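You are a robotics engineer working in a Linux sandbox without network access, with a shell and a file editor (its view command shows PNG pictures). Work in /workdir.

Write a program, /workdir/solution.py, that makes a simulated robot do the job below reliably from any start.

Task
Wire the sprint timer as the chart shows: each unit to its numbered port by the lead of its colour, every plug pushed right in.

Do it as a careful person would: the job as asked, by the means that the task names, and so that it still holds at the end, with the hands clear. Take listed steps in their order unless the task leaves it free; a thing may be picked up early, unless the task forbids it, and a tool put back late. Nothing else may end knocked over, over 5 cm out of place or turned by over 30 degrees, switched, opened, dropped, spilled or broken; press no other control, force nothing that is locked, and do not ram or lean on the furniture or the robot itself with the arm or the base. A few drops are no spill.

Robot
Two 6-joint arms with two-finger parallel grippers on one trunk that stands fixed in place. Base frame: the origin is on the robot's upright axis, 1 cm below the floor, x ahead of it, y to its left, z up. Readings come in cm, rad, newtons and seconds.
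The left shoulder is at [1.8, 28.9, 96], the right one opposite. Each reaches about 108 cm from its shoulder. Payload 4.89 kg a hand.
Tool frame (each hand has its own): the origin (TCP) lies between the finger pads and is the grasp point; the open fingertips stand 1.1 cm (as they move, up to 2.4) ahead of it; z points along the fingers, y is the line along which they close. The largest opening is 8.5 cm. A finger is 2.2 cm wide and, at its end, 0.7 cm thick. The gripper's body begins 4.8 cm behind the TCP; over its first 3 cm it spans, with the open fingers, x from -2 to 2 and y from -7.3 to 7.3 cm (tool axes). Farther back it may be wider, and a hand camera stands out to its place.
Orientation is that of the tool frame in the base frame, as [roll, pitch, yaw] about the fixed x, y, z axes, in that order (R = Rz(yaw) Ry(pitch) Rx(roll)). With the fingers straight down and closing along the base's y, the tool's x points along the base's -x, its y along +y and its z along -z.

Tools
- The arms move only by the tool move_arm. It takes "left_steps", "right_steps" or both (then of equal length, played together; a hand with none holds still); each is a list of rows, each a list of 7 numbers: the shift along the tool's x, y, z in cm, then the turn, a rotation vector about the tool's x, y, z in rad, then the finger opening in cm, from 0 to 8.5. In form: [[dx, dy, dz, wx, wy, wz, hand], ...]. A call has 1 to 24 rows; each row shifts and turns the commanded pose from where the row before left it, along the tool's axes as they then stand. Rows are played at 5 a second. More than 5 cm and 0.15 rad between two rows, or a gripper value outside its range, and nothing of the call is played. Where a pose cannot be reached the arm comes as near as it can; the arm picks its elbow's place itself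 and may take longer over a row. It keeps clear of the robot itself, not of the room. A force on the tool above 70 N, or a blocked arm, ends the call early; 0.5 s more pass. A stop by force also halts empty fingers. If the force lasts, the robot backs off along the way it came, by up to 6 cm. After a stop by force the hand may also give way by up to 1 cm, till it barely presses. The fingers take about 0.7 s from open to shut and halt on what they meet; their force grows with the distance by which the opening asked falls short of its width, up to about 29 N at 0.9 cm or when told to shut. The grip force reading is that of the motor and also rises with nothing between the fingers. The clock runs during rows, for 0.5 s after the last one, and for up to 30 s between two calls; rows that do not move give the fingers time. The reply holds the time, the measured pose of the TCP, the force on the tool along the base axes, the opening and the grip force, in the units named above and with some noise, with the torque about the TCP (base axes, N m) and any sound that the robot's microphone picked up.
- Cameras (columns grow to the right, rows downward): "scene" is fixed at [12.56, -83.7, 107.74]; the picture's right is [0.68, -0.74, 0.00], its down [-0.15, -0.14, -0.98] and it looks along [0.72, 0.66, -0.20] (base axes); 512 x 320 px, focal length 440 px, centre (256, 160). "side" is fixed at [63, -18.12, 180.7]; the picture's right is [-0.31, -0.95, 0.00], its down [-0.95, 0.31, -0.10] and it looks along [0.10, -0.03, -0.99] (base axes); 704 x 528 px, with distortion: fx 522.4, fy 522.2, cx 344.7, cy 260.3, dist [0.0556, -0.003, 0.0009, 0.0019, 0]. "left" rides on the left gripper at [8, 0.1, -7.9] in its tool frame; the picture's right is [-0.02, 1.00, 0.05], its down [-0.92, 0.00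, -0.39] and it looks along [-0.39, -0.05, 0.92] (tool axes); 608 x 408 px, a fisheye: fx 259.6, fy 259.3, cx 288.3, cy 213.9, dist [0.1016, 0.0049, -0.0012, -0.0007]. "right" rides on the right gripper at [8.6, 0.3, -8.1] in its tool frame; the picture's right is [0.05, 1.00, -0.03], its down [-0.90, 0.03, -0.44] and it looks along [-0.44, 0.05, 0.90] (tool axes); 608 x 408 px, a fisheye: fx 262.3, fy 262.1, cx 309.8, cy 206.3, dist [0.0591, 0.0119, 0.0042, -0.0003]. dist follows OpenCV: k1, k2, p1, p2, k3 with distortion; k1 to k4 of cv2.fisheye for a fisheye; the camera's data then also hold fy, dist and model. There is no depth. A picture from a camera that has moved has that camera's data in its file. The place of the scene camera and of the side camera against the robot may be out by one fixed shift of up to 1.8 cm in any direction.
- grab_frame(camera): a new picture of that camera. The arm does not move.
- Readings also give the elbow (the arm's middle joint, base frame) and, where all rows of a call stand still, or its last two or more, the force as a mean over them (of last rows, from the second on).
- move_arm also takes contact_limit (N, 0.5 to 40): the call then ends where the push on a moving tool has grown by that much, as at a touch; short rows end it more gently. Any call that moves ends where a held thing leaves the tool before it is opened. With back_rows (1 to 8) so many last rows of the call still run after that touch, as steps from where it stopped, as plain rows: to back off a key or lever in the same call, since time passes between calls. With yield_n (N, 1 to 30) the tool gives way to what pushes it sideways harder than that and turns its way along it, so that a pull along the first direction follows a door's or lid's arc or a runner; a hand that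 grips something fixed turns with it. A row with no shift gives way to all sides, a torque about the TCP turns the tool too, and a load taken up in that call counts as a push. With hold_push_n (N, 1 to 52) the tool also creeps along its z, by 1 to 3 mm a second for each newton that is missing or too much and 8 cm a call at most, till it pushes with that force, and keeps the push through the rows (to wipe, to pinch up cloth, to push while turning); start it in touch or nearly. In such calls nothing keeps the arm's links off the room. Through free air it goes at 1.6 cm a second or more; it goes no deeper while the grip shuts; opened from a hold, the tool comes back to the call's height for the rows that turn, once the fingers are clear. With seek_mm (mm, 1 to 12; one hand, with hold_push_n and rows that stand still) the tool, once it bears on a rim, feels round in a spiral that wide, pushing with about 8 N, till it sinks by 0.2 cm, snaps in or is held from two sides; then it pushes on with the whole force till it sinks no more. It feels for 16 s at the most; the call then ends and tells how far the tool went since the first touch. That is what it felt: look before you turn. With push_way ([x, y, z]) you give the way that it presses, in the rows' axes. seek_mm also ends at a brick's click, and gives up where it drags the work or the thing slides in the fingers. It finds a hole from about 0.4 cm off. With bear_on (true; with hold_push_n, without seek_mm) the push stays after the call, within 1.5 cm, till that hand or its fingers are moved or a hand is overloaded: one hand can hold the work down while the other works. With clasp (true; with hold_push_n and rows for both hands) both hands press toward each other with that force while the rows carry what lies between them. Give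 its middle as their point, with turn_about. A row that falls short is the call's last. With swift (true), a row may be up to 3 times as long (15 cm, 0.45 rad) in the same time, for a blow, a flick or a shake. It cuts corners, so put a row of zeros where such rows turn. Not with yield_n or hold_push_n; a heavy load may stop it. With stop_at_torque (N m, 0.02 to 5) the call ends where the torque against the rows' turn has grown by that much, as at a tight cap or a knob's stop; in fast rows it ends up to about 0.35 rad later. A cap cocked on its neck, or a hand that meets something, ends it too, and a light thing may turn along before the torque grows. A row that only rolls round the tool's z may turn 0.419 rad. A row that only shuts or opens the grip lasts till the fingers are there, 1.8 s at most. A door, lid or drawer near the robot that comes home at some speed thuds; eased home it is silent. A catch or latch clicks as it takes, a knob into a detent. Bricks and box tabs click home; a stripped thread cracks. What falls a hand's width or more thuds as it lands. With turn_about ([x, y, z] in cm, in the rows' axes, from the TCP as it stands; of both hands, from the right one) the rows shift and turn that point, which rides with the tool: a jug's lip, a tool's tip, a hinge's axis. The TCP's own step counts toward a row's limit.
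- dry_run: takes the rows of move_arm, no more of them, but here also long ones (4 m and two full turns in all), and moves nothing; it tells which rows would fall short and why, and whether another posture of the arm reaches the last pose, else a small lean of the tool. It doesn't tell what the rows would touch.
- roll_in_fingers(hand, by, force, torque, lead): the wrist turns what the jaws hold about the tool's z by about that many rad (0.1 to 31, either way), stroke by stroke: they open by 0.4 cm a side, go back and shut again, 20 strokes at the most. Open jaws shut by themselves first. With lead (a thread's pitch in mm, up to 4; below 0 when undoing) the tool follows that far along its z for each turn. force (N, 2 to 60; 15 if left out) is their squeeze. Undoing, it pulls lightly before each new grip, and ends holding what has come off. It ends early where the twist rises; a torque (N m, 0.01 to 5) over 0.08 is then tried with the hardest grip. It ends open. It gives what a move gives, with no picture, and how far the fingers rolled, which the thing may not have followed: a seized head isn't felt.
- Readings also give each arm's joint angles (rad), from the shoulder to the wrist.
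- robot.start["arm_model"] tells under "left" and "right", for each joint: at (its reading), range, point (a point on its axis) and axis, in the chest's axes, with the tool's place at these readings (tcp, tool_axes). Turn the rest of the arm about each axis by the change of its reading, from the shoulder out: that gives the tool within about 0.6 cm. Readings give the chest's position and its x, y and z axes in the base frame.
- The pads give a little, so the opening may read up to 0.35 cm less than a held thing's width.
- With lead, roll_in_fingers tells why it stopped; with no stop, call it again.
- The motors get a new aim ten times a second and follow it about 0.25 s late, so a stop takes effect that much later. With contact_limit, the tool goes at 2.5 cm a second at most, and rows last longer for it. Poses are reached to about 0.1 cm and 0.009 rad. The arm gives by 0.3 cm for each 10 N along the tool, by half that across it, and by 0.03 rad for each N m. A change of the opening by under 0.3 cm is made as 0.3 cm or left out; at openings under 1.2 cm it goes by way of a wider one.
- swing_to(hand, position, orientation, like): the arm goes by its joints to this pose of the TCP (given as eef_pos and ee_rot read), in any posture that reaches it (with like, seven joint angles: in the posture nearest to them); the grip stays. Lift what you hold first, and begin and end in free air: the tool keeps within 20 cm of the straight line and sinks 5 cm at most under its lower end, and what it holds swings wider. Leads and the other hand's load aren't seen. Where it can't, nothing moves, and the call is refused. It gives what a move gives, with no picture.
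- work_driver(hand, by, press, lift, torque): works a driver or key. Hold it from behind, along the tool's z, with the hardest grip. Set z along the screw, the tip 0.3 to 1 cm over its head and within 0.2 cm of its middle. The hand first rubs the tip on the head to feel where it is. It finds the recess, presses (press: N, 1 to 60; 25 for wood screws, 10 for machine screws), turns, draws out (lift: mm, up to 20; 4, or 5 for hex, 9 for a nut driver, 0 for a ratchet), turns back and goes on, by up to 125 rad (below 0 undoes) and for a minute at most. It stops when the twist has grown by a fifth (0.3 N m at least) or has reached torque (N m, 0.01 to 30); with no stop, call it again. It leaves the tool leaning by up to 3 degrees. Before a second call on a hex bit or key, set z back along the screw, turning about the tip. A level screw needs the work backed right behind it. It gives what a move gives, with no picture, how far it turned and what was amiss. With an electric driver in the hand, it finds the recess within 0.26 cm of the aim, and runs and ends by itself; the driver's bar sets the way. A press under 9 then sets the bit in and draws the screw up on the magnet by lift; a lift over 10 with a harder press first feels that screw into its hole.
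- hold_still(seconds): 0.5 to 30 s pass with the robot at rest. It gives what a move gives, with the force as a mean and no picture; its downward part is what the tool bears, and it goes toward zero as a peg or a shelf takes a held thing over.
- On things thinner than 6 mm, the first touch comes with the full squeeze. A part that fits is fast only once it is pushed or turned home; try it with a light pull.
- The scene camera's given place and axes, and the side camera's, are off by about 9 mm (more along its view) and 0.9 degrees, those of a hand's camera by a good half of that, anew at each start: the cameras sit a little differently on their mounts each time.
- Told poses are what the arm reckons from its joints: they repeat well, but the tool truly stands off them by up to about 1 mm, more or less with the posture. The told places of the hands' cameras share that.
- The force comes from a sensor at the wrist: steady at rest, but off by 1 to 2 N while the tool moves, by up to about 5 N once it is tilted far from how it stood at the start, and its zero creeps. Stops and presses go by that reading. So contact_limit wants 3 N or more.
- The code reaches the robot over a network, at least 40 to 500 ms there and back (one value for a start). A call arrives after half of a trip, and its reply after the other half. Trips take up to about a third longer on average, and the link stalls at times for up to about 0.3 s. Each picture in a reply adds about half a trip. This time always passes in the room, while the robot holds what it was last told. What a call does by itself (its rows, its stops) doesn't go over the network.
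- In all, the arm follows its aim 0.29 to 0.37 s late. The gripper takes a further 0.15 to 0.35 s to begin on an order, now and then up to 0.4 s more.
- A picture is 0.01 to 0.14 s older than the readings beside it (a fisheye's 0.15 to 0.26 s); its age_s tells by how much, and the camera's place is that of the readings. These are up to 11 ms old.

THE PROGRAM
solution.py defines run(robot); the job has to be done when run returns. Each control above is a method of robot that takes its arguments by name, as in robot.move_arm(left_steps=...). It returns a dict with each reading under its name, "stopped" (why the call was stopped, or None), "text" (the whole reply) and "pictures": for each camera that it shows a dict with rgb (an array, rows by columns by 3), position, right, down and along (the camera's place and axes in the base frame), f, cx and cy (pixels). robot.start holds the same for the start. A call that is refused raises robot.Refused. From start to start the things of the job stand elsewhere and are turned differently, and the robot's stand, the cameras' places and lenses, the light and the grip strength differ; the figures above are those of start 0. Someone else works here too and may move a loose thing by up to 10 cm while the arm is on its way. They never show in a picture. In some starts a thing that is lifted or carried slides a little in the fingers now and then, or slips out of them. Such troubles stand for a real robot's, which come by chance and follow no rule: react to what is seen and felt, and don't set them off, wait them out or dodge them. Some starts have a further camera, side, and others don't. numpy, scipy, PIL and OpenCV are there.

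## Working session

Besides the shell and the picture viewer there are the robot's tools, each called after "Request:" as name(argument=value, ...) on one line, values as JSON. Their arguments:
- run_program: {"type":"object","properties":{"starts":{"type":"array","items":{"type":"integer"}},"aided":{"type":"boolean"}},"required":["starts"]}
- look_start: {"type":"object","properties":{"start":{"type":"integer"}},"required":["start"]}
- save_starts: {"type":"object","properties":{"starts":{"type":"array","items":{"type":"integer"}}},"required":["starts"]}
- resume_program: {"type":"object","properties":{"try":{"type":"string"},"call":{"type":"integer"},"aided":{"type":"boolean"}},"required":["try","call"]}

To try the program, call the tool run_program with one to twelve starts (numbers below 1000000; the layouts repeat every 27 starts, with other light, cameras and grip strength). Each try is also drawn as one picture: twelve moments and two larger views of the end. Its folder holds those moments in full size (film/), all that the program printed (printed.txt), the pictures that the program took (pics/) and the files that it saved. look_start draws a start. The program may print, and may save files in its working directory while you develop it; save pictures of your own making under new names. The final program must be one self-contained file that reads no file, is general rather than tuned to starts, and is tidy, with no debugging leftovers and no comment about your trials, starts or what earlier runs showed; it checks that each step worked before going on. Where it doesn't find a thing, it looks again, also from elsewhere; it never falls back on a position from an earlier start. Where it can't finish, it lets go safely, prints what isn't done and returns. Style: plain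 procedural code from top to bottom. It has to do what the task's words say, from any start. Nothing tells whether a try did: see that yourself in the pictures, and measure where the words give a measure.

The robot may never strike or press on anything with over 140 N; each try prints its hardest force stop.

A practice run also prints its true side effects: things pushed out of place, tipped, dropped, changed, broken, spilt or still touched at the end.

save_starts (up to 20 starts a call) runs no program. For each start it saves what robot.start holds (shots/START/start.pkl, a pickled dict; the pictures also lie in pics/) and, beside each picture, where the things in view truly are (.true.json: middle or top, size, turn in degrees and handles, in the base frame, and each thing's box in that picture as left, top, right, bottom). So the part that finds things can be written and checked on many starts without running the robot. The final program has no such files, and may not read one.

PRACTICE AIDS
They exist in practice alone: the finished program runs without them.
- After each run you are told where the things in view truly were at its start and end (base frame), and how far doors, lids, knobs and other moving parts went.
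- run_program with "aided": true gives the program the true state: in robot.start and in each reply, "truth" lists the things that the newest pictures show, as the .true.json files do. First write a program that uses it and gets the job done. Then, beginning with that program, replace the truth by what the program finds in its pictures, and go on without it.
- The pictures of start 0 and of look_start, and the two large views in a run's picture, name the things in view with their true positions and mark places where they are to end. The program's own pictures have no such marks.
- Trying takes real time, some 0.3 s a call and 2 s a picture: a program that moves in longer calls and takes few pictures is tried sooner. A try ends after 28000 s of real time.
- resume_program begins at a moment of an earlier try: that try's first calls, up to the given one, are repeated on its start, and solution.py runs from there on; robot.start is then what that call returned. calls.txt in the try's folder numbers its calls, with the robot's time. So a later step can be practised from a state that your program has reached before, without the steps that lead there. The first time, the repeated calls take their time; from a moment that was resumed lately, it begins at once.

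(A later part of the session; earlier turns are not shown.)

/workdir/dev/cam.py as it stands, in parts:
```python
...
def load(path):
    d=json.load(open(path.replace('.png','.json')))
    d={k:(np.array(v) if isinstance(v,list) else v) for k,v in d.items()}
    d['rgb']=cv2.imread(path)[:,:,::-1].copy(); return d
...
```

```bash
cd /workdir && cat > /tmp/fin2.py <<'E'
import cv2,glob,os,sys,json,numpy as np
tiles=[]
for s in sys.argv[2:]:
    fs=sorted(glob.glob(f'/workdir/runs/{sys.argv[1]}_start{s}/pics/*t.png'),key=lambda f:-int(os.path.basename(f).split('_')[0]))
    got=[]
    for f in fs:
        d=json.load(open(f[:-3]+'json')); p=np.array(d['position'])
        if len(got)<12 and all(abs(p[1]-q[1])>3 for q,_,_ in got): got.append((p,f,d))
    got=sorted(got,key=lambda g:-g[0][1])
    for k in (5,11):
        p,f,d=got[k]
        im=cv2.imread(f); x,y=int(d['cx']),int(d['cy'])
        t=cv2.resize(im[y-115:y+20,x-55:x+55][::-1,::-1],None,fx=2,fy=2,interpolation=cv2.INTER_CUBIC)
        t=np.clip(t*1.4,0,255).astype(np.uint8); cv2.putText(t,s,(2,262),0,0.6,(0,255,255),1); tiles.append(t)
cv2.imwrite('/tmp/b.png',np.vstack([np.hstack(tiles[i:i+6]) for i in range(0,24,6)]))
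E
python /tmp/fin2.py 045 631 625 621 639 623 627 628 630 641 618 619 620; cmp runs/045_start631/solution.py solution.py && echo same_as_run; sed -n 1,140p solution.py; grep -n -i "chart" solution.py
```

```text
same_as_run
"""Wire the sprint timer as its chart shows.

The hands' cameras find the row of sockets, are calibrated on it and read the chart. Then each plug is found on the
table, freed from other leads if need be, looked at in the fingers and pushed home. Last, every socket is inspected.

Lengths are in cm. Poses are 4 x 4 matrices in the bench frame: its origin is on the table under the middle of the row
of sockets, x points into the sockets, y along the row to the left and z up.
"""
import functools
import itertools

import cv2
import numpy as np
from scipy import ndimage
from scipy.optimize import least_squares, linear_sum_assignment
from scipy.spatial.distance import cdist
from scipy.spatial.transform import Rotation

HANDS = ("left", "right")
SIDE = {"left": 1, "right": -1}
OTHER = {"left": "right", "right": "left"}
X, Y, Z = np.eye(3)
DEG = np.pi / 180

# The leads, with their hues in degrees, and the sizes of the row of timer and units.
HUES = {"red": 0, "orange": 21, "yellow": 47, "green": 125, "blue": -137, "white": None}
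LEADS = len(HUES)
CORD_LENGTH = 56.0
SOCKET_HEIGHT = 4.0
ROW_HEIGHT, ROW_TOP, ROW_END = 8.5, 12.5, 41.5
RING_RADII = (0.4, 0.8)
TABLE_EDGE = -32.0

# A plug, along its axis from the middle of its barrel.
BARREL_END, BEVEL, PIN_END, SLEEVE_END = 1.5, 1.39, 4.5, -2.5
BARREL_RADIUS, CORD_RADIUS = 0.73, 0.25

# A cell of the table's maps in cm; the height of a row and the length of a line of the flattened chart in pixels.
CELL = 0.1
ROW, BAR = 40, 120

# Where the left hand goes: x, y, z, then any heading and tilt in degrees. The right hand mirrors it.
TRAVEL_HEIGHT, CARRY_HEIGHT = 15.5, 10.0
PARKING = np.array([-20.0, 52.0, 30.0])
SEARCH_PLACES = ((-3, 16, 20), (4, 20, 20), (-10, 16, 18), (0, 26, 22), (2, 15, 22), (-6, 22, 20))
SURVEY_POSES = ((-6, 28, 12, 0, 35), (-10, 18, 10, 0, 0), (-12, 14, 12, -55, 10),
                (-12, 8, 12, 55, 10), (-6, 6, 12, 0, 35), (-12, 2, 15, 0, 50))
CHART_POSES = ((4, 0, 25, 0, 60), (2, 7, 27, -12, 55), (-2, 3, 24, -5, 65), (6, 10, 28, -20, 50))
OVERVIEW_POSES = ((-14, 19, 25, 0, 0), (-16, 26, 27, 0, 0), (-20, 15, 24, 0, 10))

# Grips: places along a plug, and the hand's angles in degrees, each with the best first.
BARREL_GRIPS = (-0.3, -0.7, 0.1)
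OTHER_GRIPS = (2.9, 3.6, 4.3, -3.0)
SEATING_GRIPS = (-0.9, -2.8)
GRIP_TILTS = (12, 20, 28, 0, -15)
GRIP_LEANS = (0, 8, -8, 15, -15, 22, -22, 27, -27)
GRIP_TURNS = (0, 8, -8, 14, -14)
GRIP_OPENING, WIDE_OPEN, FINGERTIP = 3.0, 8.5, 2.42

# How far from its loose plug a cord is pulled, in turn: where it crosses itself it may be traced the wrong way round.
CORD_GRIPS = (3, CORD_LENGTH / 2, 3, 48)

# Forces in newtons, the arm's give in cm a newton, and the gaps at which a plug is pushed again and isn't home.
PULL_LIMIT, PUSH_LIMIT = 8.0, 50.0
ARM_GIVE = 0.025
DOUBTFUL_GAP, OPEN_GAP = 0.04, 0.16

# Setbacks before a lead is put off, and how often it is come back to.
PATIENCE, ROUNDS = 5, 5


# ---------------------------------------------------------------- geometry and cameras

def frame(rotation, position):
    pose = np.eye(4)
    pose[:3, :3] = rotation
    pose[:3, 3] = position
    return pose


def shifted(pose, shift):
    return frame(pose[:3, :3], pose[:3, 3] + shift)


def apply(pose, points):
    return np.asarray(points, float) @ pose[:3, :3].T + pose[:3, 3]


def unit(vector):
    return np.asarray(vector, float) / (np.linalg.norm(vector, axis=-1, keepdims=True) + 1e-12)


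def wrap(angle):
    return (angle + np.pi) % (2 * np.pi) - np.pi


def flat(angle):
    return np.array([np.cos(angle), np.sin(angle), 0.0])


def project(view, points):
    """Pixels of points in a hand camera's fisheye picture."""
    x, y, z = np.moveaxis((points - view["pose"][:3, 3]) @ view["pose"][:3, :3], -1, 0)
    radius = np.hypot(x, y) + 1e-9
    angle = np.arctan2(radius, z)
    scale = angle * np.polyval([*view["dist"][3::-1], 1.0], angle * angle) / radius
    return np.stack([view["f"] * x * scale + view["cx"], view["fy"] * y * scale + view["cy"]], -1)


def rays(view, pixels):
    pixels = np.asarray(pixels, float)
    x = (pixels[..., 0] - view["cx"]) / view["f"]
    y = (pixels[..., 1] - view["cy"]) / view["fy"]
    radius = np.hypot(x, y) + 1e-9
    angles = np.linspace(0, 1.5, 600)
    angle = np.interp(radius, angles * np.polyval([*view["dist"][3::-1], 1.0], angles ** 2), angles)
    local = np.stack([x / radius * np.sin(angle), y / radius * np.sin(angle), np.cos(angle)], -1)
    return local @ view["pose"][:3, :3].T


def on_plane(view, pixels, point, normal):
    ways = rays(view, pixels)
    eye = view["pose"][:3, 3]
    return eye + ways * (np.dot(point - eye, normal) / (ways @ normal))[..., None]


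def grid(corner, column_step, row_step, columns, rows):
    across, down = np.meshgrid(np.arange(columns), np.arange(rows))
    return corner + across[..., None] * np.asarray(column_step) + down[..., None] * np.asarray(row_step)


def sample(view, layer, points):
    """The values that a layer of the picture has at a two-dimensional array of points."""
    pixels = project(view, points).astype(np.float32)
    return cv2.remap(view[layer], pixels[..., 0], pixels[..., 1], cv2.INTER_LINEAR)


def make_view(picture, hand):
    axes = np.array([picture["right"], picture["down"], picture["along"]], float).T
    told = frame(Rotation.from_matrix(axes).as_matrix(), picture["position"])
1:"""Wire the sprint timer as its chart shows.
3:The hands' cameras find the row of sockets, are calibrated on it and read the chart. Then each plug is found on the
38:# A cell of the table's maps in cm; the height of a row and the length of a line of the flattened chart in pixels.
48:CHART_POSES = ((4, 0, 25, 0, 60), (2, 7, 27, -12, 55), (-2, 3, 24, -5, 65), (6, 10, 28, -20, 50))
597:# ---------------------------------------------------------------- reading the chart
600:    """The left and right ends of the chart's coloured lines, from the top down."""
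616:def flat_chart(view):
617:    """The chart's rows seen squarely, each ROW high, with the lines in the middle third; or None."""
622:    best, chart = 0.25, None
632:            best, chart = 1 - boxes.max() / paper, strips
633:    return chart
646:    """How well each label is found in each strip of the chart, at the size that suits best."""
668:def line_colours(chart):
669:    """How well each colour's name suits the line in each row of the chart."""
670:    lines = np.median(chart[:, :, int(1.4 * BAR):int(2.1 * BAR)], axis=2)
678:def read_chart(job, views, sockets):
679:    """For each colour the two sockets that its lead joins; None if the chart can't be read."""
685:    for (x, y, z, heading, tilt), hand in itertools.product(CHART_POSES, HANDS[::-1]):
688:        chart = flat_chart(look(job, hand))
689:        if chart is None:
691:        grey = chart.mean(3, dtype=np.float32)
692:        evidence.append([line_colours(chart),
1518:        wiring = None if job["sockets"] is None else read_chart(job, views, job["sockets"])
1522:        return ["everything, as the sockets were not found or the chart could not be read"]
```

View /tmp/b.png

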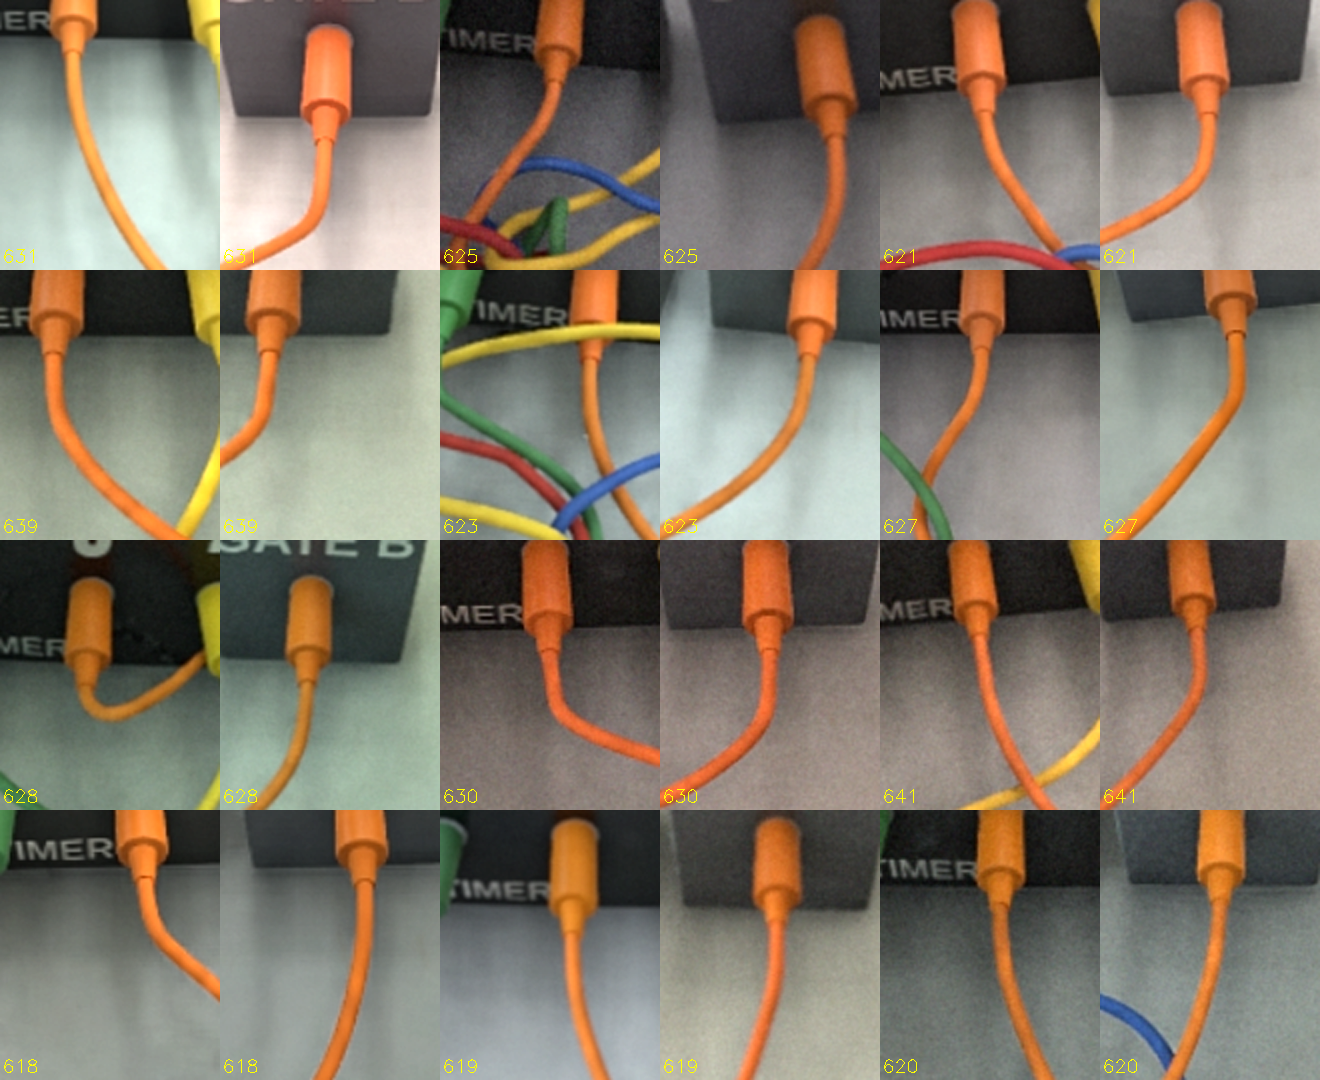

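```bash
cd /workdir && sed -i 's/y-115:y+20/y-50:y+85/' /tmp/fin2.py && python /tmp/fin2.py 045 631 625 621 639 623 627 628 630 641 618 619 620; sed -n 1440,1543p solution.py
```

```text
    x, y, _ = plug["place"] + flat(plug["heading"]) - job["sockets"][index]
    return x > -7.5 and abs(y) < 4.5


def clear_way(job, table, wiring, plan):
    """The plan to move away another lead's plug that this plan would shut in; else the plan itself."""
    for other in [name for name in wiring if name != plan["thing"]["colour"] and job["setbacks"][name] < 3]:
        for plug in sorted(free_plugs(job, table, other), key=lambda plug: -plug["place"][0]):
            if plan["firm"] and plug["score"] > 0.8 and shuts_in(job, plan["index"], plug):
                early = plan_grip(job, table, plug, hands_for(job, plug["place"]), wiring[other][1])
                if early:
                    return dict(early, early=True)
    return plan


def choose_plug(job, table, colour, pair):
    """The plan for the plug of this lead that goes next, and into which socket; None if none can be gripped."""
    free = sorted(index for index in pair if index not in job["plugged"])
    plugs = free_plugs(job, table, colour)
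    plugs.sort(key=lambda plug, left=sum(flat(each["heading"] + np.pi / 2) for each in plugs): plug["place"] @ left)
    plans = []
    for (side, plug), (end, index) in itertools.product(enumerate(plugs), enumerate(free)):
        hands = hands_for(job, (plug["place"] + job["sockets"][index]) / 2)
        plan = plan_grip(job, table, plug, hands, index) if len(earlier_grips(job, plug)) < 4 else None
        if plan and plan["cost"] < 30 + 4 * job["setbacks"][colour]:
            far_out = np.mean([each["place"][0] for each in plugs]) < 0.4 * TABLE_EDGE
            shut_in = any(shuts_in(job, index, each) for each in plugs if each is not plug)
            plan["cost"] += 3 * (side != end) + 5 * ((index == pair[0]) != far_out)
            plan["cost"] += 10 * shut_in + 8 * bool(plan["draw"])
            plan["cost"] -= 30 * min(plug["score"], 0.85) + 8 * max(0.0, plug["place"][0] + 7.5)
            plans.append(plan)
    return min(plans, key=lambda plan: plan["cost"], default=None)


def wire_leads(job, wiring):
    """Work on one lead after the other; a stubborn one is put off, and given up in the end."""
    colour = None
    while True:
        rounds = {name: job["setbacks"][name] // PATIENCE
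                  for name, pair in wiring.items() if not set(pair) <= set(job["plugged"])}
        if not rounds or min(rounds.values()) >= ROUNDS:
            return
        due = [name for name in rounds if rounds[name] == min(rounds.values())]
        table = overview(job, 0)
        due = [name for name in due if hangs_over(job, table, name)] or due
        if colour not in due:
            colour = next_lead(job, table, wiring, due)
        for variant in (1, 2):
            if not free_plugs(job, table, colour):
                table = overview(job, variant)
        count = len(job["plugged"])
        plan = choose_plug(job, table, colour, wiring[colour])
        if plan:
            plan = clear_way(job, table, wiring, plan)
            wire_one(job, table, plan)
            job["setbacks"][plan["thing"]["colour"]] += len(job["plugged"]) == count
        else:
            stuck = [plug for plug in free_plugs(job, table, colour) if plug["score"] > 0.7]
            job["setbacks"][colour] += 1 if pull_cord(job, table, colour, stuck[0] if stuck else None) else 3


def inspect(job):
    """Look at every plug and seat it if need be. While one that was heard to pop isn't found, push them all."""
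    for index in sorted(job["plugged"]):
        seat(job, index)
    for index in sorted(job["home"]):
        if job["snaps"] - job["pops"] < len(job["home"]):
            job["home"].discard(index)
            seat(job, index)


def wire_timer(job):
    """Do the job. Gives what is left undone."""
    middle = find_table(job)
    if middle is None:
        return ["everything, as the leads were not found"]
    for attempt in range(len(SEARCH_PLACES)):
        job["sockets"], views = survey(job, middle, attempt)
        wiring = None if job["sockets"] is None else read_chart(job, views, job["sockets"])
        if wiring:
            break
    else:
        return ["everything, as the sockets were not found or the chart could not be read"]
    for _ in range(ROUNDS):
        wire_leads(job, wiring)
        plugged = set(job["plugged"])
        inspect(job)
        if job["home"] == plugged:
            break
    return [f"the {colour} lead at its {end}" for colour, pair in wiring.items()
            for end, index in zip(("unit", "port"), pair) if index not in job["home"]]


def run(robot):
    job = begin(robot)
    try:
        undone = wire_timer(job)
    except robot.Refused as refusal:
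        undone = [f"{2 * LEADS - len(job['home'])} plugs, as the robot refused a call: {refusal}"]
    print("Not done: " + "; ".join(undone) if undone else "All plugs are home.")
    for hand in HANDS:
        if job["opening"][hand] < GRIP_OPENING:
            set_down(job, hand, FINGERTIP + 1)
        park(job, hand)
```

View /tmp/b.png

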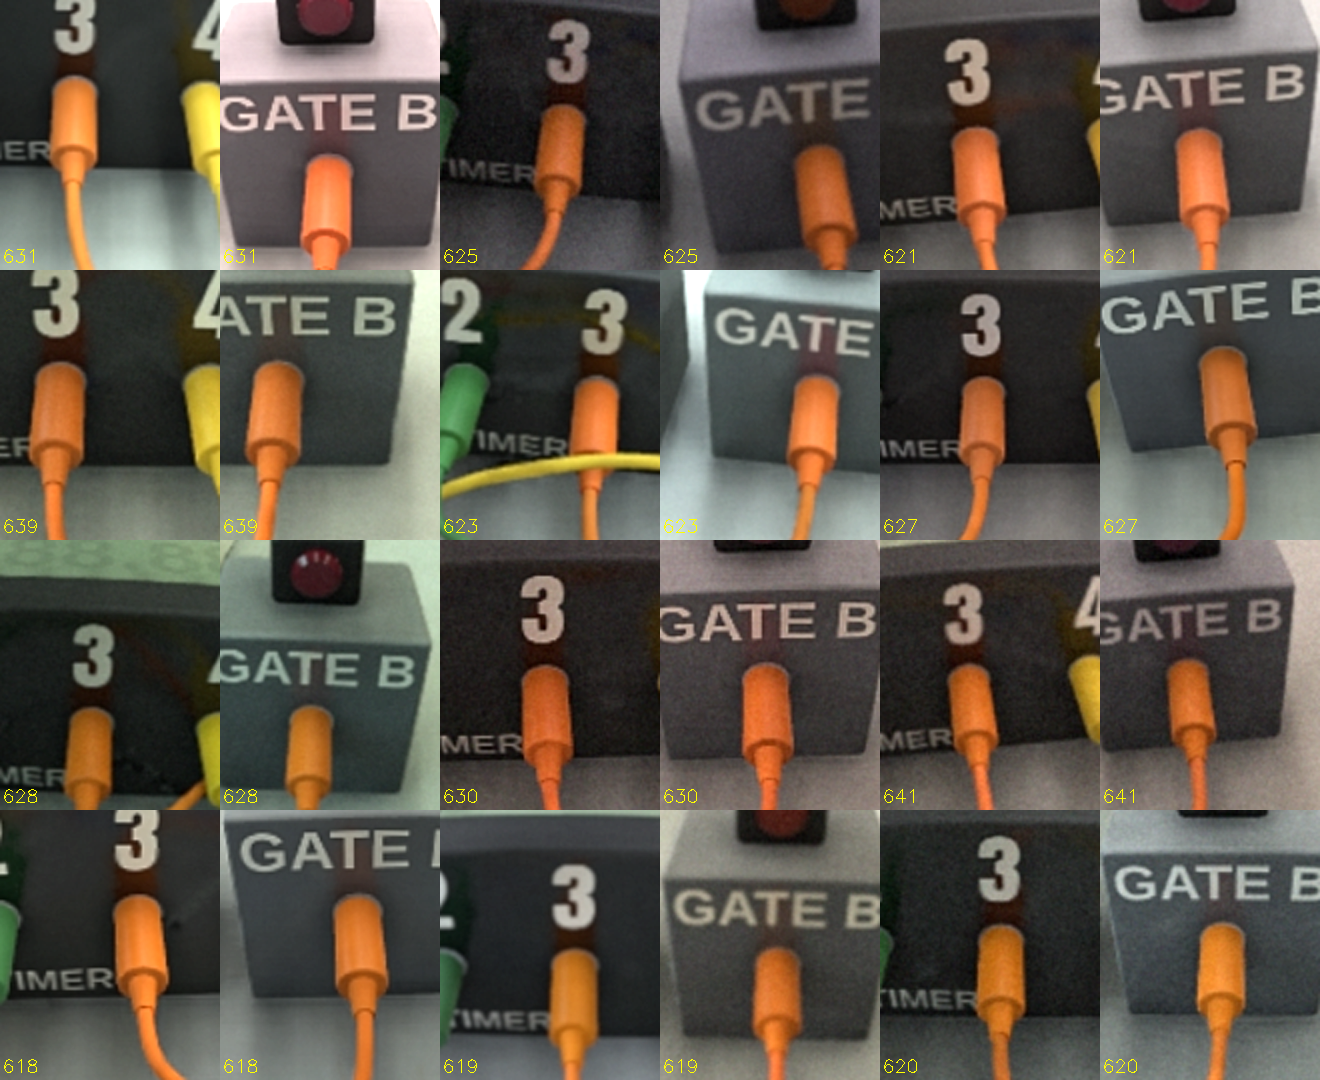

